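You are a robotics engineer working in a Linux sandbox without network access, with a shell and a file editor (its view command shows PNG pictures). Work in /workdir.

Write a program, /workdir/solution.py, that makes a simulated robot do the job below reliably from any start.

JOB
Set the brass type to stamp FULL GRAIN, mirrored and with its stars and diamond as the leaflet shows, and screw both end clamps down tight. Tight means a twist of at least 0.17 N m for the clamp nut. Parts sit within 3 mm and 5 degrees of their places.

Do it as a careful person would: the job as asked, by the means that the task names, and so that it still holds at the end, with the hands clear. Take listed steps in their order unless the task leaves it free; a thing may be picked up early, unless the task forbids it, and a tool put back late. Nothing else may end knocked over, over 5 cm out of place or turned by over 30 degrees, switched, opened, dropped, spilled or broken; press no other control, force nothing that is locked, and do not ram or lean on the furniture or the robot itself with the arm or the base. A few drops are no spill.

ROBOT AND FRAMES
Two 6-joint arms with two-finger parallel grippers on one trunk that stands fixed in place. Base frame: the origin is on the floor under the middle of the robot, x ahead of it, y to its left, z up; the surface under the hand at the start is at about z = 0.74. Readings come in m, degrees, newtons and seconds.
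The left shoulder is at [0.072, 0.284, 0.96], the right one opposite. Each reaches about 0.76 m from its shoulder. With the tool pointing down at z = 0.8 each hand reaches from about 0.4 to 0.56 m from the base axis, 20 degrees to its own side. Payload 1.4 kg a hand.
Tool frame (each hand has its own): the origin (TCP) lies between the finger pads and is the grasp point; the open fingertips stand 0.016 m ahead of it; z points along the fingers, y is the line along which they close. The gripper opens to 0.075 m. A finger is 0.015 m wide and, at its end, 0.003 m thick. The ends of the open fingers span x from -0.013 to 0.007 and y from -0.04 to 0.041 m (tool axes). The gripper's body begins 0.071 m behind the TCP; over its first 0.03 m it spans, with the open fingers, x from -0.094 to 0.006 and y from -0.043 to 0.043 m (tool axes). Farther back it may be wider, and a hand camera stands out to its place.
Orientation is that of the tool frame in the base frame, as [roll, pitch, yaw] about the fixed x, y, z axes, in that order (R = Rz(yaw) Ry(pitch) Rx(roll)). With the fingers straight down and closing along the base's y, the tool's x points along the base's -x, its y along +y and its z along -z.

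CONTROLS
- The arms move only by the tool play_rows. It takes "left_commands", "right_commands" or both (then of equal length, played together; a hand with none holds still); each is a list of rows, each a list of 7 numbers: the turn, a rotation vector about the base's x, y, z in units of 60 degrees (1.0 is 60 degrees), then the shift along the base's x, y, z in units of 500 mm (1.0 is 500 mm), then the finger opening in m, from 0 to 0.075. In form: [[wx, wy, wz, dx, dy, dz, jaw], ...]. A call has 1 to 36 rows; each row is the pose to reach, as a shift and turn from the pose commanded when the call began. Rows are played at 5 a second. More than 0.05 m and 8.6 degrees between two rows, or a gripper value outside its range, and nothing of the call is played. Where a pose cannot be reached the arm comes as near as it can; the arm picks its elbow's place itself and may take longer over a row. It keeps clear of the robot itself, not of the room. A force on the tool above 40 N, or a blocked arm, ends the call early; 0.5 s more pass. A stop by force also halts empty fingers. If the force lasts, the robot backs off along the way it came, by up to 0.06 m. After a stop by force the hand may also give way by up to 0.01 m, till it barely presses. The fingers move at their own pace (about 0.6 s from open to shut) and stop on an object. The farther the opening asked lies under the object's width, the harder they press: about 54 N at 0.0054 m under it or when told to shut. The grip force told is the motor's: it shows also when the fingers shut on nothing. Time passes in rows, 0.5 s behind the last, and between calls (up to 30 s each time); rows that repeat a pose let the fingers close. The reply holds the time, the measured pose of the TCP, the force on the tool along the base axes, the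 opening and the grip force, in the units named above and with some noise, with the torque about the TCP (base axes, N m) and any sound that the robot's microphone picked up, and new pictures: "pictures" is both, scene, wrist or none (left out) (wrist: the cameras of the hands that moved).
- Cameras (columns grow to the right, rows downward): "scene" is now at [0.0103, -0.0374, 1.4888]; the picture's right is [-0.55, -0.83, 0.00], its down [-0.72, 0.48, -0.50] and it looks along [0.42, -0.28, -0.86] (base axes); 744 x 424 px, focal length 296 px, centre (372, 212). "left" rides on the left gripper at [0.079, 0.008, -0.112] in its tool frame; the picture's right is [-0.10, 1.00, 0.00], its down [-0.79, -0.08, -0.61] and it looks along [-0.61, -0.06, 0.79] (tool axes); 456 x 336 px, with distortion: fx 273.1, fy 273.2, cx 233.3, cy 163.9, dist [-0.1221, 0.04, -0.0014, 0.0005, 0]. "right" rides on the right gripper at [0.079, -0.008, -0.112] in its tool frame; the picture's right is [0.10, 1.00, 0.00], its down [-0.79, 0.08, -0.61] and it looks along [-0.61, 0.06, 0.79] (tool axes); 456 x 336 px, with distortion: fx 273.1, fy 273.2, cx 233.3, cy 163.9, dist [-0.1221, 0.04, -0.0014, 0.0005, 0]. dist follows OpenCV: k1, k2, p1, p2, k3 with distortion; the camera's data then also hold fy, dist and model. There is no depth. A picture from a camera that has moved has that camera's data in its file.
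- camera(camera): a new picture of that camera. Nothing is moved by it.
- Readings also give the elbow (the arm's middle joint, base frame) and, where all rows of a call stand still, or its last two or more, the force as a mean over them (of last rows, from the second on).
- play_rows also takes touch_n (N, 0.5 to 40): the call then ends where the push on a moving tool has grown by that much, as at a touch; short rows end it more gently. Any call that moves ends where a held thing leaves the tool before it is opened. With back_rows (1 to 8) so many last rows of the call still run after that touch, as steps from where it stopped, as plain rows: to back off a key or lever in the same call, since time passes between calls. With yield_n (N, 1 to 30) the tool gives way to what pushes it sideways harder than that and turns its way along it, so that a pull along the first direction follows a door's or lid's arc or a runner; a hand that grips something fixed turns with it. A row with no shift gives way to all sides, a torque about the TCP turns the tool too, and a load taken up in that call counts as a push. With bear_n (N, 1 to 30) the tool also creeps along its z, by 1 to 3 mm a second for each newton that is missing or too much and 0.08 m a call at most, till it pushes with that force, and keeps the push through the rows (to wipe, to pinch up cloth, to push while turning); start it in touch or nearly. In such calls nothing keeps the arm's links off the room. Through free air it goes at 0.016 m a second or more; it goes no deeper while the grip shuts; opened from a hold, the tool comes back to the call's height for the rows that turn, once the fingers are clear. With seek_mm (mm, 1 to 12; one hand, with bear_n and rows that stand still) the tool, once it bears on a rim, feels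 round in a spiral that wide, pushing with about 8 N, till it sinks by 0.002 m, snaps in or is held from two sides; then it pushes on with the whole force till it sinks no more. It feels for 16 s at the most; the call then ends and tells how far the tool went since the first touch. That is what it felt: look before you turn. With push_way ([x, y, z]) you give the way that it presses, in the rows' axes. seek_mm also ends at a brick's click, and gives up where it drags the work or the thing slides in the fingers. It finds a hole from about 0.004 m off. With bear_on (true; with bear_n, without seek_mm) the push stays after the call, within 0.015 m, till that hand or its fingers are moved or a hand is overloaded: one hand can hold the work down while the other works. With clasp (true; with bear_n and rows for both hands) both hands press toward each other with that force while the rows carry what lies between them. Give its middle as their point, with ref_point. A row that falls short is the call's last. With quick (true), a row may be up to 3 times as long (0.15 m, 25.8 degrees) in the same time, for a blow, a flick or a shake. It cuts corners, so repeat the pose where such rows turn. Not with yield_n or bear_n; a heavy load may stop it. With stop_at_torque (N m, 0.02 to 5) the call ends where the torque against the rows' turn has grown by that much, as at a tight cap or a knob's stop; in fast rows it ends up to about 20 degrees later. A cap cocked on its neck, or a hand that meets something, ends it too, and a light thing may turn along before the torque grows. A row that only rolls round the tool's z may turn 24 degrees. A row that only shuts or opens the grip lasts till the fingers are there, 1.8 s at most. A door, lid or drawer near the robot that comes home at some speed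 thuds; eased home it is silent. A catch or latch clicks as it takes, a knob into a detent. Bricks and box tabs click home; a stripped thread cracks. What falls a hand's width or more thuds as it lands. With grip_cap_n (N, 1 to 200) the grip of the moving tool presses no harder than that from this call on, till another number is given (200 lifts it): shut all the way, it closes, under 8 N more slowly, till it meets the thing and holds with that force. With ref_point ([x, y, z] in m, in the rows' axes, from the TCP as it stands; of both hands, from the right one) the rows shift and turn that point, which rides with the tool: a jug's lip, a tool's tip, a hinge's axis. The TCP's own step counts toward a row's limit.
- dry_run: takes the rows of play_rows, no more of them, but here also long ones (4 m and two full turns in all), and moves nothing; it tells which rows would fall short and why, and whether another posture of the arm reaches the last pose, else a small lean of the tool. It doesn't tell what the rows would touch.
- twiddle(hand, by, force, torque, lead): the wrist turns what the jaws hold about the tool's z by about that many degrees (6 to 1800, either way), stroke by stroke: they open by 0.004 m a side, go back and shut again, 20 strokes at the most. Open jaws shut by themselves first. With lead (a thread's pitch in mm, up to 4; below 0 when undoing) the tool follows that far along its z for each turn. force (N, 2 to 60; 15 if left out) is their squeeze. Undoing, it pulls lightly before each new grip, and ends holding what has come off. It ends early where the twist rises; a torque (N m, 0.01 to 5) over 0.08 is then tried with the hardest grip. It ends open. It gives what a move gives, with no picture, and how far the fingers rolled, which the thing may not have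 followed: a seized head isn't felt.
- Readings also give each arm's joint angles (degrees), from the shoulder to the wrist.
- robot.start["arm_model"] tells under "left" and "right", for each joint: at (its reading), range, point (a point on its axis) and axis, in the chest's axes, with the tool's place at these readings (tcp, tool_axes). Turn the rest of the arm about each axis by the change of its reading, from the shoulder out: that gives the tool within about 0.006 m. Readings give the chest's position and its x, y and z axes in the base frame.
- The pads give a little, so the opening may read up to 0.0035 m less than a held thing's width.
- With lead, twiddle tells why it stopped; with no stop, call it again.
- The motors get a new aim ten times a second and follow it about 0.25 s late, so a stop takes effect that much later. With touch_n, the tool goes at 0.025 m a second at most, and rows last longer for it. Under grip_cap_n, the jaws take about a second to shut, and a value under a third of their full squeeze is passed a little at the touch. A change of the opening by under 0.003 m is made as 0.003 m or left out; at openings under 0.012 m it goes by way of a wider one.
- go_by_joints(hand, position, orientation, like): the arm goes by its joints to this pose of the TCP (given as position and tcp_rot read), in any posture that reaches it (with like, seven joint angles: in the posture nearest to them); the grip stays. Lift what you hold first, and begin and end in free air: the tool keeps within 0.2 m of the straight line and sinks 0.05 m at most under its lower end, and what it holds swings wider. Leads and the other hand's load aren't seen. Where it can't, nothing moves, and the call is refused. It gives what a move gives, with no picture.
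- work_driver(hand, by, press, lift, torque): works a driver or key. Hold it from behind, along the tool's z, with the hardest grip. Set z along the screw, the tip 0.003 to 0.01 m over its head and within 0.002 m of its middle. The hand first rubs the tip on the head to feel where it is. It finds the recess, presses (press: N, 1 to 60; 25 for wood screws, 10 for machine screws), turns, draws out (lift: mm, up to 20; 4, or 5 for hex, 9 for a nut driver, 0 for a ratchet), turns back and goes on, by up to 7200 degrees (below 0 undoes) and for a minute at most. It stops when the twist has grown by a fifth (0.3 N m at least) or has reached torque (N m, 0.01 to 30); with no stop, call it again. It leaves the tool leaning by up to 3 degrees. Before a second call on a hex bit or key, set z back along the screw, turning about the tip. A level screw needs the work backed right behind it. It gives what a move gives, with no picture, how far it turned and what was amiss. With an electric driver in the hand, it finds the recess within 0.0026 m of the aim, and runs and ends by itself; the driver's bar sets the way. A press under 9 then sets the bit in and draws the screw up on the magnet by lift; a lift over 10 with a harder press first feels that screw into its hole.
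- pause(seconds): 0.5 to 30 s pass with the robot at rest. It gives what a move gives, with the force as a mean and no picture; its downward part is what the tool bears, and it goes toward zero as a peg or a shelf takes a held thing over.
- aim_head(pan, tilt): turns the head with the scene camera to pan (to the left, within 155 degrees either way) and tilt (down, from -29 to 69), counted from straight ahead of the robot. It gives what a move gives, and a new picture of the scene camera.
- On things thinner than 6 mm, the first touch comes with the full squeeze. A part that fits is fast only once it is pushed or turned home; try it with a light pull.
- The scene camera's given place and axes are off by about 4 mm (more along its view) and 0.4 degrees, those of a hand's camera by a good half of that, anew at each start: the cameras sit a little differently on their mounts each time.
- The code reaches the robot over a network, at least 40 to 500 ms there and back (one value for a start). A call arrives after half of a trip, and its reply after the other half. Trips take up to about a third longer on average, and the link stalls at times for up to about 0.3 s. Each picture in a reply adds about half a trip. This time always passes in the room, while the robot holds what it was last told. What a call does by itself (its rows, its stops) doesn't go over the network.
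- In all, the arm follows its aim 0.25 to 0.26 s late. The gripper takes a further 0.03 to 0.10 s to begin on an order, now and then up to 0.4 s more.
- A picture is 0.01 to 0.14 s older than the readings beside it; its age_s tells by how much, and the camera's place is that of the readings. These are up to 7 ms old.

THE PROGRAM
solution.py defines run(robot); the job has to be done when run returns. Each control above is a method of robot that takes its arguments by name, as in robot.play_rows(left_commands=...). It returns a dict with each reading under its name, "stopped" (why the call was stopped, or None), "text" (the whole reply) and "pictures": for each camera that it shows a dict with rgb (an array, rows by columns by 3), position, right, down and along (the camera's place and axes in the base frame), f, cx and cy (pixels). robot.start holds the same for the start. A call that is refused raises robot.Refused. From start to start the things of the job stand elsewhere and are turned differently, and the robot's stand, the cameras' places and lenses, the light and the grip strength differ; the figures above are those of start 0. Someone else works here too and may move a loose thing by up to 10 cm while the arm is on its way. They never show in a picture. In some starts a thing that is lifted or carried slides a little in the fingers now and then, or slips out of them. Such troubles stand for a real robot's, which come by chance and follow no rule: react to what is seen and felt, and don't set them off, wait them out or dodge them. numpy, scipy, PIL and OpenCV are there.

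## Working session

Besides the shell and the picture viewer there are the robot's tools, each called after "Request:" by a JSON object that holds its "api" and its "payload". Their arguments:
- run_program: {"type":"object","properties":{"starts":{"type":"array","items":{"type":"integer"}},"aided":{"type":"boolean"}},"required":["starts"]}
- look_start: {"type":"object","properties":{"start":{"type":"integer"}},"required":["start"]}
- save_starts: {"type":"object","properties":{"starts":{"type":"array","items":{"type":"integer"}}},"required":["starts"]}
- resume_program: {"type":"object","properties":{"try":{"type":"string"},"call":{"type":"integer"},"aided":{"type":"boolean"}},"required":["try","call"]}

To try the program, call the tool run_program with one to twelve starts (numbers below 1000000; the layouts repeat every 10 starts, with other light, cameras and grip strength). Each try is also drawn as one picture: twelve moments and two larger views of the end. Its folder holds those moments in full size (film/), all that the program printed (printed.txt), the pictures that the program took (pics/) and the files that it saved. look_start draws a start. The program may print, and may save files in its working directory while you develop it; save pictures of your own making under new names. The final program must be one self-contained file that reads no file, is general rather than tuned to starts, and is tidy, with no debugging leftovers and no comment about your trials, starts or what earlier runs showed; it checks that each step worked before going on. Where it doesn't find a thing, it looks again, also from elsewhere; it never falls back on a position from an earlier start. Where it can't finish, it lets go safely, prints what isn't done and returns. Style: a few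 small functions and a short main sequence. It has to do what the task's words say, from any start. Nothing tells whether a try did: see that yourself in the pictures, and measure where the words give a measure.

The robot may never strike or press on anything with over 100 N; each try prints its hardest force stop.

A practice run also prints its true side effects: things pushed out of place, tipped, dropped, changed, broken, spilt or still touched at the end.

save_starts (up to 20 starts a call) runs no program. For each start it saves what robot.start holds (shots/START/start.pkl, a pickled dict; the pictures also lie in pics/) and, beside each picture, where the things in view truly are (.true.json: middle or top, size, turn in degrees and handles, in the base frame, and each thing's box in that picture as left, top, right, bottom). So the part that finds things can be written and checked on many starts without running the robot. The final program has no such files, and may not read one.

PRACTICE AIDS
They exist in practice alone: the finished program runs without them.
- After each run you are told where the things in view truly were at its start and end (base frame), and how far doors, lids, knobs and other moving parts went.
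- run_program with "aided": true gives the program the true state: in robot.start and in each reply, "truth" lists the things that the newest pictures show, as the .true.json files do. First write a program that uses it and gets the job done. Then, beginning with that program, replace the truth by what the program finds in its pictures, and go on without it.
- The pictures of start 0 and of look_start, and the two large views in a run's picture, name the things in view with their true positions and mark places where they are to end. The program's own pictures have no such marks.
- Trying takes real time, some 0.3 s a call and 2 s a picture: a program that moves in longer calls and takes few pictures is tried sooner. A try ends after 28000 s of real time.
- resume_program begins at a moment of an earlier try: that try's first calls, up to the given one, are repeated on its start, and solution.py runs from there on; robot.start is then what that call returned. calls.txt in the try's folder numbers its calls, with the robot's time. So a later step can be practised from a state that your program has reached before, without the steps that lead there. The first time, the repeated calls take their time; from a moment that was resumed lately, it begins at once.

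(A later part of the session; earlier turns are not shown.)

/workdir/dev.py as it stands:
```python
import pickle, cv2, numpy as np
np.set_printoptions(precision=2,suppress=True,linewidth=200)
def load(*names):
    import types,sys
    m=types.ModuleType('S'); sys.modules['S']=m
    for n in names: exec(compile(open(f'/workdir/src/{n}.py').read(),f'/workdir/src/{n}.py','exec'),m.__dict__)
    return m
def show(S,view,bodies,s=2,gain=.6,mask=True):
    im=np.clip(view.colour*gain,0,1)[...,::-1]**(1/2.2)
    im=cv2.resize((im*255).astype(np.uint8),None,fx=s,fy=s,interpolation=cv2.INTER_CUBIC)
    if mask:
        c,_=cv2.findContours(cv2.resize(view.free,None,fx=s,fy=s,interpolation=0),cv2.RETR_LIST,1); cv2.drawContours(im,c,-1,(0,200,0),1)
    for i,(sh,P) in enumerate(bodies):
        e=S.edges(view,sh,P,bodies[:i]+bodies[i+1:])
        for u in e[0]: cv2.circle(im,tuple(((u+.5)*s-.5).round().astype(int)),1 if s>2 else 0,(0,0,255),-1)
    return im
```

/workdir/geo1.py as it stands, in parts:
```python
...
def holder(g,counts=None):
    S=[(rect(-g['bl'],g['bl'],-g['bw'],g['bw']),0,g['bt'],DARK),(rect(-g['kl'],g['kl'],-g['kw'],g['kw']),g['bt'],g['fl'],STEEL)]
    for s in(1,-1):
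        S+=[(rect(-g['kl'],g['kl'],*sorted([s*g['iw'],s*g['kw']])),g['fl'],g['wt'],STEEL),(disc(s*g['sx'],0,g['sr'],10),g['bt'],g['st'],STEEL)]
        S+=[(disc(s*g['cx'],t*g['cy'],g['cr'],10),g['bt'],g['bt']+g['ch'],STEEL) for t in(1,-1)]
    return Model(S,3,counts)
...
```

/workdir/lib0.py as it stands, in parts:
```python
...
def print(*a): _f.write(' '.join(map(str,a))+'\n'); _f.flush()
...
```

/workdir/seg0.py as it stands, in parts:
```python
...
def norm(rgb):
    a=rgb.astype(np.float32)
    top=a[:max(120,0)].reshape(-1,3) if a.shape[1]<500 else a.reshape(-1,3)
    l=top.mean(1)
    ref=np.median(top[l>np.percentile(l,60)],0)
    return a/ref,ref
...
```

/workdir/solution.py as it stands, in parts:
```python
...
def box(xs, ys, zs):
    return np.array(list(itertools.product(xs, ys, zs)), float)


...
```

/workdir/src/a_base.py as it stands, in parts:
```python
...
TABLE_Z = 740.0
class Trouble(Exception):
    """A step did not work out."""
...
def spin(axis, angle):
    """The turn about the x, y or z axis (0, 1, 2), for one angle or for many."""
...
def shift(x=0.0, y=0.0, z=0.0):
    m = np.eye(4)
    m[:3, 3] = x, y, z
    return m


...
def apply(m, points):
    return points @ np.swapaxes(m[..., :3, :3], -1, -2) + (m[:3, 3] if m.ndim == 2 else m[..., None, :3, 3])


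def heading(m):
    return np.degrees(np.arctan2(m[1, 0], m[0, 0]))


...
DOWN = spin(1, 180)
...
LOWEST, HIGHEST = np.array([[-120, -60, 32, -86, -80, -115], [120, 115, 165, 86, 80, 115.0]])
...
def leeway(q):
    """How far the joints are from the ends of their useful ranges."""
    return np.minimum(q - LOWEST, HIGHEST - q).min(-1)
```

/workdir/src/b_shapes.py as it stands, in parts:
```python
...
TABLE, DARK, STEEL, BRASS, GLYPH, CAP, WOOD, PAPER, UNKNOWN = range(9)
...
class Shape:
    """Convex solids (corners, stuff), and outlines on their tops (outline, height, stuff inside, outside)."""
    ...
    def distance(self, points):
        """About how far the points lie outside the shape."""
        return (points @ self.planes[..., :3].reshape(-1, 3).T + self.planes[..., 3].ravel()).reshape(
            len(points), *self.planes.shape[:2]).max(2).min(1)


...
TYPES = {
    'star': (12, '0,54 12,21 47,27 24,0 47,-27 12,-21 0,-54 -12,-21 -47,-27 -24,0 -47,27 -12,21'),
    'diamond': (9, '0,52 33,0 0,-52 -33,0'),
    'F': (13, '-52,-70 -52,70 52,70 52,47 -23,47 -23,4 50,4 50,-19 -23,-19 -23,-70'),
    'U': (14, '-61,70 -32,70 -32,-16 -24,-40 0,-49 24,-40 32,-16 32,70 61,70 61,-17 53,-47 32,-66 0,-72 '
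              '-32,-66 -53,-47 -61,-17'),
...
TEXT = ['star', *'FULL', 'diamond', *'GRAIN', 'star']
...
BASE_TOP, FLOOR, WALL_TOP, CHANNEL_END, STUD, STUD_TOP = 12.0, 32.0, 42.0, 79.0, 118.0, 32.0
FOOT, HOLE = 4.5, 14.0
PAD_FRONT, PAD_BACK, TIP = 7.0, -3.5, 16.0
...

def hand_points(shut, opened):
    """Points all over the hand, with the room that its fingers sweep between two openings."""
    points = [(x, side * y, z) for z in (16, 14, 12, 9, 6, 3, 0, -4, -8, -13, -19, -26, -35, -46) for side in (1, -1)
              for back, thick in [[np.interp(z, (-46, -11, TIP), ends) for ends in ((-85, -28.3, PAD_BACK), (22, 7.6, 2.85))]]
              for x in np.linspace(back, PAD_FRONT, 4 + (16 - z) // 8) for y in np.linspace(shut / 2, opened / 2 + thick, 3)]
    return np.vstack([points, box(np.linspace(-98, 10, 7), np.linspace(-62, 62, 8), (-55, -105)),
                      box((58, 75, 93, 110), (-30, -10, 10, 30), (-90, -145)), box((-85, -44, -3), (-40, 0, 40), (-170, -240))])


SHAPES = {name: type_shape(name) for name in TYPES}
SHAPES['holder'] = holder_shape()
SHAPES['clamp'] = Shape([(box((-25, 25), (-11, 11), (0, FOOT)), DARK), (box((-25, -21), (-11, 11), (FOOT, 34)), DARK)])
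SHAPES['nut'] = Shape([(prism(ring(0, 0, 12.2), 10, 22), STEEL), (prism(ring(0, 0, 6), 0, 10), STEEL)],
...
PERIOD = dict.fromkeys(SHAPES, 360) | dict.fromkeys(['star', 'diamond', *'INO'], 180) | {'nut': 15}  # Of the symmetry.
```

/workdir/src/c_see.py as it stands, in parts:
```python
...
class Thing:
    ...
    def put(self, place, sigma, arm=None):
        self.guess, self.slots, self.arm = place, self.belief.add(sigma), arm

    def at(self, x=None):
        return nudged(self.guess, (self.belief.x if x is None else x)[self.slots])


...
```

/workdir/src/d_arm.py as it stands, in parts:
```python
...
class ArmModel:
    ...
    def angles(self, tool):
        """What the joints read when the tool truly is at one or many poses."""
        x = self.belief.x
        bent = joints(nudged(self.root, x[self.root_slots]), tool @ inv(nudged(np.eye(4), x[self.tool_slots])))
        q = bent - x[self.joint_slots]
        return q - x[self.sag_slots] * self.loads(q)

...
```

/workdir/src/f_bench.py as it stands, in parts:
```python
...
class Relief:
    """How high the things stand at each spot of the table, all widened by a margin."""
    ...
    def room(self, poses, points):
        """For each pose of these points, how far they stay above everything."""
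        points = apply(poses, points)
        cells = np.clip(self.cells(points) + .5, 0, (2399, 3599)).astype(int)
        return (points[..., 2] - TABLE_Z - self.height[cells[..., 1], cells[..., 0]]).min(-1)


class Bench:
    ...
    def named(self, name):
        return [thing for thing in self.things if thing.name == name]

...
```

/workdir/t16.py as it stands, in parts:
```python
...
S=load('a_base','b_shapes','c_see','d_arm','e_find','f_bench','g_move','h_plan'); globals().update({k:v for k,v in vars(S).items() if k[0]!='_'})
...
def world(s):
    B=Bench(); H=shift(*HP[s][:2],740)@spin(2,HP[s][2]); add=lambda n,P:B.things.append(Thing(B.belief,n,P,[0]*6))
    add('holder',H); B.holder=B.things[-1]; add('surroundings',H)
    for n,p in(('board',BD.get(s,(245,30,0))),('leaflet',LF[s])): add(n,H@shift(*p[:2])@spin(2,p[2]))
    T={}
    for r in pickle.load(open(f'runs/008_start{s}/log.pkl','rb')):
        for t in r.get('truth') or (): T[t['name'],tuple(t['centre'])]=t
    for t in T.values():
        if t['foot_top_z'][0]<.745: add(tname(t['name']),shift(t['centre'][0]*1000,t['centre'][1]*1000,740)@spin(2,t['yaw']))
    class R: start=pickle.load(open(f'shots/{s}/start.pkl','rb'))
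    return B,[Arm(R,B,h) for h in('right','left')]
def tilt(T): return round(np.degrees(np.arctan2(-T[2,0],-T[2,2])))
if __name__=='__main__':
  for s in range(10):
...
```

```bash
cd /workdir; sed -i "s/if t\['foot_top_z'\]\[0\]<.745:/if t['foot_top_z'][0]<.745 and tname(t['name']) in SHAPES:/" t16.py; cat > t17.py <<'E'
from t16 import *
S.LOWEST[2]=float(sys.argv[1])
fp=hand_points(13,25); nb=7*8*2+4*4*2+18; fing,body=fp[:-nb],fp[-nb:]
body=np.vstack([body[:112],body[-18:],apply(shift(85,0,-118)@spin(1,-38),box((-20,0,20),(-20,0,20),(-20,20)))])
for s in range(10):
    B,arms=world(s)
    for t in B.things[5:]:
        if min(norm((t.at()-a.root)[:2,3]) for a in arms)<590 and not(s in(0,4) and norm((t.at()-arms[0].root)[:2,3])>560): continue
        others=[x for x in B.things if x is not t]; R=Relief(others,3)
        G=np.array(list(itertools.product((0,90,180,270),range(-30,31,5),range(-30,31,5),range(-36,61,4))),float)
        T=t.at()@(shift(-23,0,27) if t.name=='clamp' else shift(z=16))@spin(2,G[:,0]+G[:,1])@spin(0,G[:,2])@spin(1,-G[:,3])@DOWN@shift(0,0,-8)
        txt=f"{s} {t.name} {np.int32(t.at()[:2,3])} yaw {heading(t.at()):.0f}"
        for a in arms:
            ok=np.flatnonzero(leeway(a.angles(T))>0); free=ok[R.room(T[ok],np.vstack([fing[::3],body]))>3] if len(ok) else ok
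            f=lambda k:G[k[(abs(G[k,1])+abs(G[k,2])+abs(G[k,3])/100).argmin()]].astype(int) if len(k) else None
            txt+=f" | {a.side[0]} reach {f(ok)} free {f(free)}"
        if ' free [' not in txt or not any(x.split()[1:3]==['0','0'] for x in [y.replace('[',' ').replace(']',' ') for y in txt.split('free')[1:]]): print(txt)
E
python3 t17.py 32; echo; python3 t17.py 24
```

```text
3 N [695 -74] yaw 55 | r reach [ 0  0  0 56] free [270   0  30  32] | l reach None free None
3 star [646  -3] yaw 96 | r reach [270   0   0  44] free [  0   0 -25  32] | l reach [270   0   0  52] free [180   5  10  52]
5 star [ 730 -314] yaw 74 | r reach [270   0   0  48] free [270  15   5  44] | l reach None free None
5 R [619   3] yaw 175 | r reach [180   0   0  44] free [180   5   5  36] | l reach [180   0   0  40] free [180   0 -10  36]
6 star [617  22] yaw 5 | r reach [ 0  0  0 44] free [270   0  20 -20] | l reach [ 0  0  0 36] free [270   0   5  52]
6 I [ 720 -214] yaw -80 | r reach [90  0  0 44] free [90 25  0 48] | l reach None free None
8 star [644 -81] yaw -28 | r reach [90  0  0 44] free [90  0 -5 36] | l reach [ 0  0  0 52] free [  0 -15  10  52]
8 L [ 730 -244] yaw 118 | r reach [270   0   0  48] free [270   0 -10  44] | l reach None free None
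8 A [ 670 -124] yaw -3 | r reach [ 0  0  0 40] free [ 0  0  5 36] | l reach None free None

3 N [695 -74] yaw 55 | r reach [ 0  0  0 56] free [270   0  30  28] | l reach [270 -15  30  60] free None
3 star [646  -3] yaw 96 | r reach [270   0   0  44] free [270   0  15  36] | l reach [270   0   0  48] free [180   0  15  48]
5 star [ 730 -314] yaw 74 | r reach [270   0   0  44] free [270  -5  15  40] | l reach None free None
5 R [619   3] yaw 175 | r reach [180   0   0  40] free [180   5   5  36] | l reach [180   0   0  36] free [180   0 -10  32]
6 star [617  22] yaw 5 | r reach [ 0  0  0 40] free [ 0  0 15 32] | l reach [ 0  0  0 36] free [ 0  0 -5 32]
6 I [ 720 -214] yaw -80 | r reach [90  0  0 44] free [90 25  0 48] | l reach None free None
8 star [644 -81] yaw -28 | r reach [90  0  0 40] free [90  0 -5 36] | l reach [ 0  0  0 52] free [  0 -15  10  52]
8 L [ 730 -244] yaw 118 | r reach [270   0   0  48] free [270  -5  -5  44] | l reach None free None
```

```bash
cd /workdir; python3 - <<'E'
p='src/b_shapes.py'; s=open(p).read()
s=s.replace("""                      box((58, 75, 93, 110), (-30, -10, 10, 30), (-90, -145)), box((-85, -44, -3), (-40, 0, 40), (-170, -240))])""",
"""                      apply(shift(85, 0, -118) @ spin(1, -38), box((-22, 0, 22), (-26, -9, 9, 26), (-22, -7, 7, 22))),
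                      box((20, 35, 50), (-10, 10), [-95]), box((-85, -44, -3), (-40, 0, 40), (-170, -240))])""")
s=s.replace("Shape([(box((-25, 25), (-11, 11), (0, FOOT)), DARK), (box((-25, -21), (-11, 11), (FOOT, 34)), DARK)])","Shape([(box((-25, -21), (-11, 11), (FOOT, 34)), DARK), (box((-25, 25), (-11, 11), (0, FOOT)), DARK)])")
s=s.replace("def hand_points(shut","@functools.cache\ndef hand_points(shut")
open(p,'w').write(s)
E
cat > src/h_plan.py <<'E'
# ---------------------------------------------------------------- planning grasps

Grasp = namedtuple('Grasp', 'merit arm hold width')  # The hold is the pose of the tool in the frame of the part.
JAW_ROOM = 11  # How much wider than a part the fingers open round it.
YAWS, PITCHES = box(range(0, 360, 15), range(0, 360, 4), [0]).T[:2]  # All the ways to turn the hand to a part.
TURNS = spin(2, YAWS) @ spin(1, PITCHES) @ DOWN


@functools.cache
def holds(name, way):
    """The holds with the hand turned one way, how well the pads cover the part in each, and its width between them."""
    shape = SHAPES[name]
    frame = shift(*shape.solids[0].mean(0)) @ spin(2, YAWS[way])
    width = round(np.ptp(apply(inv(frame), shape.solids[0])[:, 1]))
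    turn, face = spin(1, PITCHES[way]) @ DOWN, box(np.arange(-12.5, 13), [0], np.arange(-14.5, 15))
    offsets, cover = box(np.arange(-14, 22.), [0], np.arange(-22, 6, 1.5)), []
    for side in 1, -1:
        touched = face[shape.distance(apply(frame, face + (0, side * (width / 2 - 1.2), 0))) < 0]
        x, _, z = np.moveaxis(apply(inv(turn), touched) - offsets[:, None], -1, 0)
        area = ((x < PAD_FRONT - .5) & (z < TIP - .5) & (z > -11) & (x > PAD_BACK + .5 + .92 * (z - TIP))).sum(1)
        cover.append(area / np.clip(.45 * len(touched), 1, 80))
    tools = np.tile(frame @ turn, (len(offsets), 1, 1))
    tools[:, :3, 3] = apply(frame @ turn, offsets)
    tips = apply(tools, box((PAD_BACK, PAD_FRONT), (-width / 2 - 4, width / 2 + 4), [TIP]))
    cover = np.min(cover, 0) * (shape.distance(tips.reshape(-1, 3)).reshape(-1, 4).min(1) > 2.5)
    return tools[cover > .4], cover[cover > .4], width


class Station:
    """A pose at which a part is taken or put, and how well each way to hold it works there."""

    def __init__(self, arms, name, place, reliefs, allowed=True):
        self.name, self.place, self.reliefs, self.known = name, place, reliefs, {}
        tools = place @ shift(*SHAPES[name].solids[0].mean(0)) @ TURNS @ shift(z=-11)
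        usable = (tools[:, 2, 2] < -.58) & (abs(tools[:, 2, 1]) < .1) & allowed
        self.ease = np.full((len(arms), len(TURNS)), -99.0)
        for ease, arm in zip(self.ease, arms):
            least = np.minimum(*(leeway(arm.angles(shift(z=up) @ tools[usable])) for up in (0, 40)))
            ease[usable] = np.where(least > 0, np.minimum(least / 20, .6) - tools[usable, 2, 2] - 1.6 - .1 * arm.parked, -99)

    def room(self, way):
        """What it costs each hold of this way that the hand comes close to things."""
        if way not in self.known:
            tools, _, width = holds(self.name, way)
            tools, points = self.place @ tools, hand_points(width - 1, width + JAW_ROOM)
            cost = np.full(len(tools), -99.0)
            free = np.flatnonzero(self.reliefs[0].room(tools, points[::7]) > 2.5)
            free = free[self.reliefs[0].room(tools[free], points) > 2.5]
            cost[free] = -.3 * (self.reliefs[1].room(tools[free], points) < 3.5)
            self.known[way] = cost
        return self.known[way]


def best_grasp(arms, one, other, least=-2.0):
    """The best grasp that works at two stations, if it has more than the least merit."""
    bounds = np.minimum(one.ease, other.ease) + 1.1 - .5 * (YAWS % 90 > 0) * (one.name != 'nut')
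    found = None
    for k, way in zip(*np.unravel_index(np.argsort(-bounds, None), bounds.shape)):
        if bounds[k, way] < least + .02:
            break
        tools, cover, width = holds(one.name, way)
        merit = bounds[k, way] - 1.1 + np.minimum(cover, .9 + np.minimum(cover, 2) / 10)
        for station in one, other:
            if merit.max(initial=-99) > least:
                merit = merit + station.room(way)
        if merit.max(initial=-99) > least:
            least = merit.max()
            found = Grasp(least, arms[k], tools[merit.argmax()], width)
    return found


def free_spots(bench, others):
    """Spots of the table with room round them, those in front of the holder first."""
    spots = box(range(-200, 301, 25), range(-200, 126, 25), [0])
    spots = apply(bench.holder.at(), spots[np.argsort(norm(spots - (30, -110, 0), axis=1))])
    relief, chosen = Relief(others, 40), []
    for x, y, _ in spots:
        if relief.room(shift(x, y, TABLE_Z), np.zeros((1, 3))) == 0 and all(norm(spot - (x, y)) > 60 for spot in chosen):
            chosen.append(np.array([x, y]))
    return chosen[:8]


def plan(bench, arms, part, goals):
    """The grasp with which to move a part next, and where to: to one of its goals or, for a new grasp, to a free spot."""
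    others = [thing for thing in bench.things if thing is not part]
    loose, close = ([Relief(others, margin) for margin in margins] for margins in ((2.5, 6), (.6, 2)))
    here = Station(arms, part.name, part.at(), loose)
    square = (PITCHES == 0) if part.name == 'nut' else (YAWS % 180 == 0)
    ends = [Station(arms, part.name, goal, close, square) for goal in goals]
    least, choice = -2, None
    for end in ends:
        if grasp := best_grasp(arms, here, end, least):
            least, choice = grasp.merit, (grasp, end.place, True)
    least += .35
    for spot in free_spots(bench, others):
        for yaw in range(0, PERIOD[part.name], 15):
            stage = Station(arms, part.name, shift(*spot, TABLE_Z) @ spin(2, yaw), loose)
            first = best_grasp(arms, here, stage, least)
            for second in filter(None, (first and best_grasp(arms, end, stage, least) for end in ends)):
                if min(first.merit, second.merit) > least:
                    least, choice = min(first.merit, second.merit) + .05, (first, stage.place, False)
        if least > .7:
            break
    if not choice:
        raise Trouble(f'no hand can move the {part.name} to its place')
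    return choice

E
cat > t18.py <<'E'
from t16 import *
from multiprocessing import Pool
cv2.setNumThreads(1)
def one(s):
    B,arms=world(s); H=B.holder.at(); o=[]; T0=time.time(); u=77.5
    jobs=[]
    for n in TEXT: w=TYPES[n][0]; jobs.append((n,H@shift(u-w/2,0,FLOOR))); u-=w
    jobs+=[('clamp',H@spin(2,a)@shift(STUD-HOLE+.7,0,BASE_TOP)) for a in(0,180)]+[('nut',H@spin(2,a)@shift(STUD,0,BASE_TOP+FOOT+8)) for a in(0,180)]
    done=[]
    for n,G in jobs:
        t=[x for x in B.named(n) if x not in done][0]; txt=n+':'
        for k in range(3):
            try: g,P,fin=plan(B,arms,t,[G@spin(2,a) for a in range(0,360,PERIOD[n])])
            except Trouble: txt+='FAIL'; break
            sk=(heading(g.hold@DOWN@spin(2,90))+45)%90-45
            txt+=f"{g.arm.side[0]}{tilt(P@g.hold)}"+(f"s{sk:.0f}" if abs(sk)>1 and n!='nut' else '')+f"({g.merit:.1f})"; t.put(P,[0]*6)
            if fin: break
        t.put(G,[0]*6); done.append(t); o.append(txt)
    return f'{s} {time.time()-T0:.0f}s '+' '.join(o)
if __name__=='__main__':
    for r in Pool(2).imap(one,[int(a) for a in sys.argv[1:]] or range(10)): print(r,flush=True)
E
time python3 t18.py
```

```text
0 24s star:r0(1.0) F:r0(1.1)r0(0.9) U:r0(1.1)r0(0.9) L:r8(0.7) L:r0(0.9) diamond:r16(1.1)r0(0.5) G:r0(1.0) R:r0(1.0) A:r0(1.1)r0(1.0) I:r8(0.2) N:r0(0.9) star:r0(0.8) clamp:r12(1.1)r36(0.5) clamp:r24(0.8)r4(0.7) nut:r20(1.0)r0(1.1) nut:r0(1.1)
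1 42s star:l20(0.7) F:r24(0.8)r4(0.7) U:r8(0.7) L:r12(0.6) L:r24(1.0)r16(0.6) diamond:r20s15(0.2)l12(0.2) G:r0(1.1)l4(0.7) R:l0(1.1)l8(0.8) A:l8(0.8) I:r-4(1.1)l4(0.1) N:l28(1.0)l4(0.7) star:r-16s-30(0.5)l4(0.5) clamp:l0(1.1)r36(0.5) clamp:r40(0.5)l36(0.5) nut:l0(1.1)r0(1.1) nut:r32(0.9)l0(1.1)
2 32s star:l44(0.8)r0(1.0) F:l24(1.0)r0(0.9) U:r36(0.5)r0(1.1)r0(0.9) L:r16(1.1)r0(0.9) L:r36(0.9)r4(0.7) diamond:r4(0.3) G:r16(1.0)r8(0.7) R:l16(0.7) A:r24(1.0)l8(0.8) I:r24(0.0) N:r24(0.6) star:r24(0.4) clamp:l0(1.1)r36(0.5) clamp:l0s-30(0.6)l36(0.5) nut:l0(1.1)r0(1.1) nut:l0(1.1)
3 33s star:l36(0.4) F:r24(0.4) U:r28(0.5) L:r32(0.4) L:r40(0.0) diamond:r0(1.1)l36(-0.0) G:l24(0.5) R:r28(1.0)l20(0.6) A:r40(0.8)l16(0.7) I:r36(0.4)l0(0.0) N:r48s45(-0.2)l0(0.6) star:r44s30(-0.1)l0(0.5) clamp:l0(1.1)r36(0.5) clamp:l36(0.5) nut:l0(1.1)r0(1.1) nut:l0(1.1)
4 18s star:r0(1.0) F:r0(1.1)r0(0.9) U:r0(1.1)r0(0.9) L:r0(1.1)r0(0.9) L:r0(0.9) diamond:r0(0.5) G:r0(1.0) R:r0(1.0) A:r0(1.0) I:r-12(0.1) N:r0(0.9) star:r0(1.1)r0(0.8) clamp:r32(0.6)r36(0.5) clamp:r4(0.7) nut:r0(1.1) nut:r0(1.1)
5 39s star:r48s30(0.1)r4(0.9) F:r24(1.0)r4(0.7) U:l0(1.1)r8(0.7) L:r0(1.1)r12(0.6) L:r16(0.6) diamond:l12(0.2) G:r28(0.5) R:r40s45(0.3)r0(1.1)l8(0.8) A:l8(0.8) I:r-4(1.1)l4(0.1) N:r32(0.4) star:r24s45(0.5)l4(0.5) clamp:l0(1.1)r36(0.5) clamp:l24(0.6)l36(0.5) nut:r0(1.1) nut:l0(1.1)
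6 31s star:l36s45(0.3)r4(0.9) F:r28(1.0)r8(0.6) U:r24(1.0)r12(0.7) L:l16(1.1)r16(0.6) L:r16(0.6) diamond:l12(0.2) G:l4(0.7) R:r36(0.9)l8(0.8) A:r4(0.7)l8(0.8) I:r44(-0.4)l4(0.1) N:r0(1.1)l4(0.7) star:r36(0.3) clamp:r36(0.5) clamp:r36(0.9)l-4(0.5) nut:r0(1.1) nut:l0(1.1)
7 43s star:r28(0.5) F:r40(0.8)r12(0.6) U:r12(0.7) L:l32(0.9)r16(0.6) L:r20(0.5) diamond:r28(0.1) G:r20(1.0)l8(0.6) R:l8(0.8) A:r0(1.1)l8(0.8) I:r0(1.1)l4(0.1) N:l4(0.7) star:l24(0.4) clamp:l0(1.1)r36(0.5) clamp:l32(0.2) nut:r0(1.1) nut:l0(1.1)
8 39s star:r36s-45(0.3)r4(0.9) F:r8(0.6) U:r20(1.0)r12(0.7) L:l0(1.1)r16(0.6) L:r48(-0.3)l16(0.5) diamond:r28(0.1) G:l28(1.0)l4(0.7) R:r0(1.1)l8(0.8) A:r40(0.8)l8(0.8) I:r0(1.1)l4(0.1) N:r32(0.4) star:l4(0.5) clamp:l0(1.1)r36(0.5) clamp:l24(1.0)l-4(0.5) nut:l32(0.9)r0(1.1) nut:l0(1.1)
9 28s star:r28(1.0)r12(0.8) F:r12(0.6) U:r32(0.4) L:l16(0.5) L:r20(0.5) diamond:l36(-0.0) G:r36(0.3) R:r28(1.0)l8(0.8) A:l8(0.8) I:r0s-45(0.6)l4(0.1) N:r20(1.0)l4(0.7) star:r36(0.3) clamp:l0(1.1)r36(0.5) clamp:l-4(0.5) nut:l20(1.0)r0(1.1) nut:l0(1.1)
real	2m57.951s
user	5m25.471s
sys	0m2.266s
```

```bash
cd /workdir && ls && wc -l src/*.py && cat mk.sh && cat src/a_base.py src/b_shapes.py
```

```text
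__pycache__
body.py
cal0.py
cal1.py
cal2.py
cal3.py
dev.py
ds
dump.py
geo1.py
geo2.py
gl1.py
gl2.py
glyphs.pkl
hp.pkl
kin.py
lib0.py
mk.sh
mont.py
old
out.txt
pics
replay.py
rp
runs
runs_005_start12.pkl
runs_005_start5.pkl
seg0.py
shots
solution.py
src
start0
t0.py
t1.py
t10.py
t11.py
t12.py
t13.py
t14.py
t15.py
t16.py
t17.py
t18.py
t2.py
t3.py
t4.py
t5.py
t6.py
t7.py
t8.py
t9.py
v
vis0.py
zoom.py
  117 src/a_base.py
  152 src/b_shapes.py
  216 src/c_see.py
   77 src/d_arm.py
   64 src/e_find.py
  133 src/f_bench.py
  119 src/g_move.py
  107 src/h_plan.py
   59 src/x_survey.py
   66 src/z_dev.py
 1110 total
#!/bin/bash
# mk.sh module... : builds solution.py from the common modules plus the named ones
cd /workdir/src; cat a_base.py b_shapes.py c_see.py d_arm.py e_find.py f_bench.py g_move.py $(for m in "$@"; do echo $m.py; done) > ../solution.py; python3 -m py_compile ../solution.py
"""Sets FULL GRAIN in the type holder and screws both end clamps down.

Lengths are in mm and angles in degrees; poses are 4 x 4 matrices. The arms' readings are some
degrees off, so a Kalman filter learns their errors, together with the places of the things, from
the edges that the hand cameras see. Every grasp is planned against a model of the table.
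"""
import functools
import itertools
from collections import namedtuple

import cv2
import numpy as np
from numpy.linalg import inv, norm
from scipy.spatial import ConvexHull
from scipy.spatial.transform import Rotation

TABLE_Z = 740.0


class Trouble(Exception):
    """A step did not work out."""


# ---------------------------------------------------------------- poses

def pose(xyz=(0, 0, 0), turn=(0, 0, 0)):
    """The pose with this position and this rotation vector."""
    m = np.eye(4)
    m[:3, :3] = cv2.Rodrigues(np.radians(np.array(turn, float)))[0]
    m[:3, 3] = xyz
    return m


def six(m):
    """Position and rotation vector of a pose."""
    return np.r_[m[:3, 3], Rotation.from_matrix(m[:3, :3]).as_rotvec(degrees=True)]


def spin(axis, angle):
    """The turn about the x, y or z axis (0, 1, 2), for one angle or for many."""
    a = np.radians(angle)
    m = np.tile(np.eye(4), np.shape(a) + (1, 1))
    i, j = (axis + 1) % 3, (axis + 2) % 3
    m[..., i, i] = m[..., j, j] = np.cos(a)
    m[..., j, i], m[..., i, j] = np.sin(a), -np.sin(a)
    return m


def shift(x=0.0, y=0.0, z=0.0):
    m = np.eye(4)
    m[:3, 3] = x, y, z
    return m


def nudged(m, change):
    """The pose shifted, and turned about its own origin, along the outer axes."""
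    out = pose(turn=change[3:]) @ m
    out[:3, 3] = m[:3, 3] + change[:3]
    return out


def between(a, b):
    """The change that nudges pose a to pose b."""
    return np.r_[b[:3, 3] - a[:3, 3], six(b @ inv(a))[3:]]


def apply(m, points):
    return points @ np.swapaxes(m[..., :3, :3], -1, -2) + (m[:3, 3] if m.ndim == 2 else m[..., None, :3, 3])


def heading(m):
    return np.degrees(np.arctan2(m[1, 0], m[0, 0]))


def unit(v):
    return v / (norm(v, axis=-1, keepdims=True) + 1e-12)


# ---------------------------------------------------------------- kinematics

DOWN = spin(1, 180)
AXES = 2, 1, 1, 1, 2, 0
LINKS = [shift(20), shift(z=264) @ spin(1, -90), shift(245, 0, 60), shift(74.1), shift(),
         spin(1, 90) @ shift(44, 0, 166.2)]
LOWEST, HIGHEST = np.array([[-120, -60, 32, -86, -80, -115], [120, 115, 165, 86, 80, 115.0]])


def chain(root, q):
    """The frames of the six joints and, last, that of the tool."""
    frames = [root]
    for k in range(6):
        frames.append(frames[-1] @ spin(AXES[k], q[..., k]) @ LINKS[k])
    return frames


def joints(root, tool):
    """The joint angles for one or many poses of the tool; the elbow is under 15 if out of reach."""
    tool = inv(root) @ tool
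    wrist = tool[..., :3, 3] - 44 * tool[..., :3, 0] - 166.2 * tool[..., :3, 2]
    yaw = np.degrees(np.arctan2(wrist[..., 1], wrist[..., 0]))
    hand = spin(2, -yaw) @ tool
    side, pitch = np.arcsin(hand[..., 1, 2]), np.arctan2(-hand[..., 2, 2], hand[..., 0, 2])
    out = np.hypot(wrist[..., 0], wrist[..., 1]) - 20 - 74.1 * np.cos(pitch)
    up = wrist[..., 2] + 74.1 * np.sin(pitch)
    upper, fore = 264, np.hypot(245, 60)
    bend = np.arccos(np.clip((out ** 2 + up ** 2 - upper ** 2 - fore ** 2) / (2 * upper * fore), -1, 1))
    lift = np.arctan2(out, up) - np.arctan2(fore * np.sin(bend), upper + fore * np.cos(bend))
    elbow = bend + np.arctan2(60, 245)
    rest = spin(2, -np.degrees(side)) @ spin(1, -np.degrees(pitch)) @ hand
    roll = np.arctan2(rest[..., 2, 1], rest[..., 1, 1])
    return np.stack([yaw, *np.degrees([lift, elbow, pitch - lift - elbow + np.pi / 2, side, roll])], -1)


def leeway(q):
    """How far the joints are from the ends of their useful ranges."""
    return np.minimum(q - LOWEST, HIGHEST - q).min(-1)

# ---------------------------------------------------------------- shapes

TABLE, DARK, STEEL, BRASS, GLYPH, CAP, WOOD, PAPER, UNKNOWN = range(9)
# How each stuff shows in the features of a picture: its cool or warm tint, and whether it is also bright.
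LOOKS = np.float32([(0, 0), (1, 0), (.3, 0), (-1, 0), (-1, 1.5), (.9, 1), (-1, .3), (.8, 0), (0, 0)])
CONTRAST = np.zeros((9, 9, 3), np.float32)  # Colour weights that rise by about 1 from one stuff to the other.
for (_a, _b), _w in {(BRASS, TABLE): (0, 0, 1), (BRASS, STEEL): (0, 0, 1.6), (BRASS, DARK): (-5, 0, 5),
                     (BRASS, GLYPH): (0, 1, 0), (DARK, TABLE): (1.1, .4, -.5), (DARK, STEEL): (.6, .6, .6),
                     (DARK, CAP): (.4, .4, .4), (TABLE, CAP): (-1.5, 0, 2), (WOOD, TABLE): (0, 0, 1.2),
                     (TABLE, PAPER): (-2.5, 0, 2.5)}.items():
    CONTRAST[_a, _b], CONTRAST[_b, _a] = _w, np.negative(_w)


def prism(outline, low, high):
    return np.array([(x, y, z) for z in (low, high) for x, y in outline], float)


def box(xs, ys, zs):
    return np.array(list(itertools.product(xs, ys, zs)), float)


def ring(x, y, radius, corners=16):
    a = np.arange(corners) * 2 * np.pi / corners
    return np.c_[x + radius * np.cos(a), y + radius * np.sin(a)]


class Shape:
    """Convex solids (corners, stuff), and outlines on their tops (outline, height, stuff inside, outside)."""

    def __init__(self, solids, marks=(), step=2.0):
        self.solids, self.marks = [corners for corners, _ in solids], marks
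        self.stuff = np.array([stuff for _, stuff in solids])
        self.corners = np.vstack(self.solids)
        self.middle = (self.corners.min(0) + self.corners.max(0)) / 2
        self.radius = norm(self.corners - self.middle, axis=1).max()
        hulls = [ConvexHull(corners) for corners in self.solids]
        faces = [np.unique(hull.equations.round(5), axis=0) for hull in hulls]
        self.planes = np.array([np.resize(f, (max(map(len, faces)), 4)) for f in faces])
        lines = [(*line, k, self.stuff[k], -1) for k, hull in enumerate(hulls) for line in self.creases(hull)]
        for outline, z, inner, outer in marks:
            way = np.sign(cv2.contourArea(np.float32(outline), True))
            corners = np.c_[outline, np.full(len(outline), z)]
            for a, b in zip(corners, np.roll(corners, -1, 0)):
                out = unit(np.cross(b - a, (0, 0, way)))
                lines.append((a, b, out * 1e-6 + (0, 0, 1), out * 1e-6 - (0, 0, 1), -1, inner, outer))
        samples = [(a + (b - a) * (k + .5) / n, unit(b - a), *rest) for a, b, *rest in lines
                   for n in [max(1, int(norm(b - a) / step))] for k in range(n)]
        self.at, self.along, self.face1, self.face2, self.owner, self.inner, self.outer = map(np.array, zip(*samples))

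    @staticmethod
    def creases(hull):
        for k, (facet, others) in enumerate(zip(hull.simplices, hull.neighbors)):
            for opposite, other in enumerate(others):
                one, two = hull.equations[[k, other], :3]
                if other > k and one @ two < 0.999:
                    yield *hull.points[np.delete(facet, opposite)], one, two

    def hits(self, eye, rays):
        """For each ray and solid, at how many ray lengths the ray enters it."""
        slope = (rays @ self.planes[..., :3].reshape(-1, 3).T).reshape(len(rays), *self.planes.shape[:2])
        steps = -(self.planes[..., :3] @ eye + self.planes[..., 3]) / (slope + 1e-12)
        enter, leave = np.where(slope < 0, steps, -np.inf).max(2), np.where(slope < 0, np.inf, steps).min(2)
        return np.where((enter < leave) & (enter > 0), enter, np.inf)

    def distance(self, points):
        """About how far the points lie outside the shape."""
        return (points @ self.planes[..., :3].reshape(-1, 3).T + self.planes[..., 3].ravel()).reshape(
            len(points), *self.planes.shape[:2]).max(2).min(1)


# Width of each type, and its sign as it prints (outlines in 0.096 mm, holes after a bar).
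TYPES = {
    'star': (12, '0,54 12,21 47,27 24,0 47,-27 12,-21 0,-54 -12,-21 -47,-27 -24,0 -47,27 -12,21'),
    'diamond': (9, '0,52 33,0 0,-52 -33,0'),
    'F': (13, '-52,-70 -52,70 52,70 52,47 -23,47 -23,4 50,4 50,-19 -23,-19 -23,-70'),
    'U': (14, '-61,70 -32,70 -32,-16 -24,-40 0,-49 24,-40 32,-16 32,70 61,70 61,-17 53,-47 32,-66 0,-72 '
              '-32,-66 -53,-47 -61,-17'),
    'L': (13, '-52,70 -23,70 -23,-47 52,-47 52,-70 -52,-70'),
    'G': (15, '64,34 48,60 4,72 -35,64 -60,39 -68,0 -60,-39 -35,-64 4,-72 40,-66 68,-48 68,4 6,4 6,-18 42,-18 '
              '42,-37 4,-49 -28,-36 -39,0 -28,36 4,49 27,43 38,27'),
    'R': (16, '-64,-70 -64,70 10,70 37,65 54,49 59,27 52,3 27,-12 64,-70 31,-70 -1,-16 -35,-16 -35,-70|'
              '-35,6 7,6 24,12 29,26 24,41 6,47 -35,47'),
    'A': (16, '-68,-70 -17,70 17,70 68,-70 39,-70 26,-34 -26,-34 -39,-70|-19,-12 0,48 19,-12'),
    'I': (8, '-15,-70 -15,70 15,70 15,-70'),
    'N': (14, '-60,-70 -60,70 -26,70 34,-38 34,70 60,70 60,-70 26,-70 -34,38 -34,-70'),
    'E': (14, '-57,-70 -57,70 53,70 53,47 -28,47 -28,12 47,12 47,-10 -28,-10 -28,-47 57,-47 57,-70'),
    'T': (15, '-60,70 60,70 60,47 15,47 15,-70 -15,-70 -15,47 -60,47'),
    'O': (16, '0,72 37,64 61,39 70,0 61,-39 37,-64 0,-72 -37,-64 -61,-39 -70,0 -61,39 -37,64|'
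              '0,49 30,36 40,0 30,-36 0,-49 -30,-36 -40,0 -30,36')}
TEXT = ['star', *'FULL', 'diamond', *'GRAIN', 'star']
TYPE_HEIGHT, SHOULDER = 23.0, 21.3
BASE_TOP, FLOOR, WALL_TOP, CHANNEL_END, STUD, STUD_TOP = 12.0, 32.0, 42.0, 79.0, 118.0, 32.0
FOOT, HOLE = 4.5, 14.0
PAD_FRONT, PAD_BACK, TIP = 7.0, -3.5, 16.0


def glyph(name):
    """The mirrored outlines of a sign, as seen on its type from above."""
    return [np.array([p.split(',') for p in loop.split()], float) * (-.096, .096) for loop in TYPES[name][1].split('|')]


def type_shape(name):
    half = TYPES[name][0] / 2
    return Shape([(box((-half, half), (-10, 10), (0, SHOULDER)), BRASS)],
                 [(loop, TYPE_HEIGHT, *((BRASS, GLYPH) if k else (GLYPH, BRASS))) for k, loop in enumerate(glyph(name))])


def holder_shape():
    ends = -CHANNEL_END, CHANNEL_END
    solids = [(box((-137.7, 137.7), (-29.7, 29.7), (0, BASE_TOP)), DARK), (box(ends, (-16.4, 16.4), (BASE_TOP, FLOOR)), STEEL)]
    for s in (-1, 1):
        solids += [(box(ends, (s * 10.5, s * 16.4), (FLOOR, WALL_TOP)), STEEL),
                   (prism(ring(s * STUD, 0, 3, 10), BASE_TOP, STUD_TOP), STEEL)]
    return Shape(solids, [(ring(x, y, 3.5, 8), BASE_TOP + 1, STEEL, DARK) for x in (-68, 68) for y in (-24, 24)], step=3)


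def finger_solids(side, opening):
    """A finger in the tool frame: its pointed end and its thick root."""
    levels = [(TIP, PAD_BACK, 0, 2.85), (-11, -28.3, .3, 7.6), (-46, -85, 4, 22)]
    rings = [box((PAD_FRONT, back), side * (opening / 2 + np.array(ys)), (z,)) for z, back, *ys in levels]
    return [np.vstack(rings[:2]), np.vstack(rings[1:])]


def fingers(opening):
    return Shape([pair for side in (1, -1) for pair in zip(finger_solids(side, opening), (DARK, UNKNOWN))], step=1.5)


@functools.cache
def hand_points(shut, opened):
    """Points all over the hand, with the room that its fingers sweep between two openings."""
    points = [(x, side * y, z) for z in (16, 14, 12, 9, 6, 3, 0, -4, -8, -13, -19, -26, -35, -46) for side in (1, -1)
              for back, thick in [[np.interp(z, (-46, -11, TIP), ends) for ends in ((-85, -28.3, PAD_BACK), (22, 7.6, 2.85))]]
              for x in np.linspace(back, PAD_FRONT, 4 + (16 - z) // 8) for y in np.linspace(shut / 2, opened / 2 + thick, 3)]
    return np.vstack([points, box(np.linspace(-98, 10, 7), np.linspace(-62, 62, 8), (-55, -105)),
                      apply(shift(85, 0, -118) @ spin(1, -38), box((-22, 0, 22), (-26, -9, 9, 26), (-22, -7, 7, 22))),
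                      box((20, 35, 50), (-10, 10), [-95]), box((-85, -44, -3), (-40, 0, 40), (-170, -240))])


SHAPES = {name: type_shape(name) for name in TYPES}
SHAPES['holder'] = holder_shape()
SHAPES['clamp'] = Shape([(box((-25, -21), (-11, 11), (FOOT, 34)), DARK), (box((-25, 25), (-11, 11), (0, FOOT)), DARK)])
SHAPES['nut'] = Shape([(prism(ring(0, 0, 12.2), 10, 22), STEEL), (prism(ring(0, 0, 6), 0, 10), STEEL)],
                      [(ring(0, 0, 11.8), 22, CAP, TABLE), (ring(0, 0, 3.3, 12), 22, DARK, CAP)])

SHAPES['board'] = Shape([(box((-82, 82), (-85, 85), (0, 13)), WOOD), (box((-73, 73), (-76, 76), (13, 32)), UNKNOWN)], step=5)
SHAPES['leaflet'] = Shape([(apply(spin(0, -32), box((-212, 212), (0, 3), (z, z + 24))), PAPER if z < 80 else UNKNOWN)
                           for z in range(0, 310, 24)], step=10)
SHAPES['chest'] = Shape([(box((-150, 151), (-420, 420), (0, 153)), UNKNOWN)], step=500)
SHAPES['surroundings'] = Shape([(box(*sides), UNKNOWN) for sides in (
    ((-900, -385), (-120, 130), (0, 80)), ((-900, -385), (130, 600), (0, 255)), ((570, 900), (-600, 600), (0, 255)))], step=500)
PARTS = TEXT + ['clamp', 'nut'] * 2
PERIOD = dict.fromkeys(SHAPES, 360) | dict.fromkeys(['star', 'diamond', *'INO'], 180) | {'nut': 15}  # Of the symmetry.
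```

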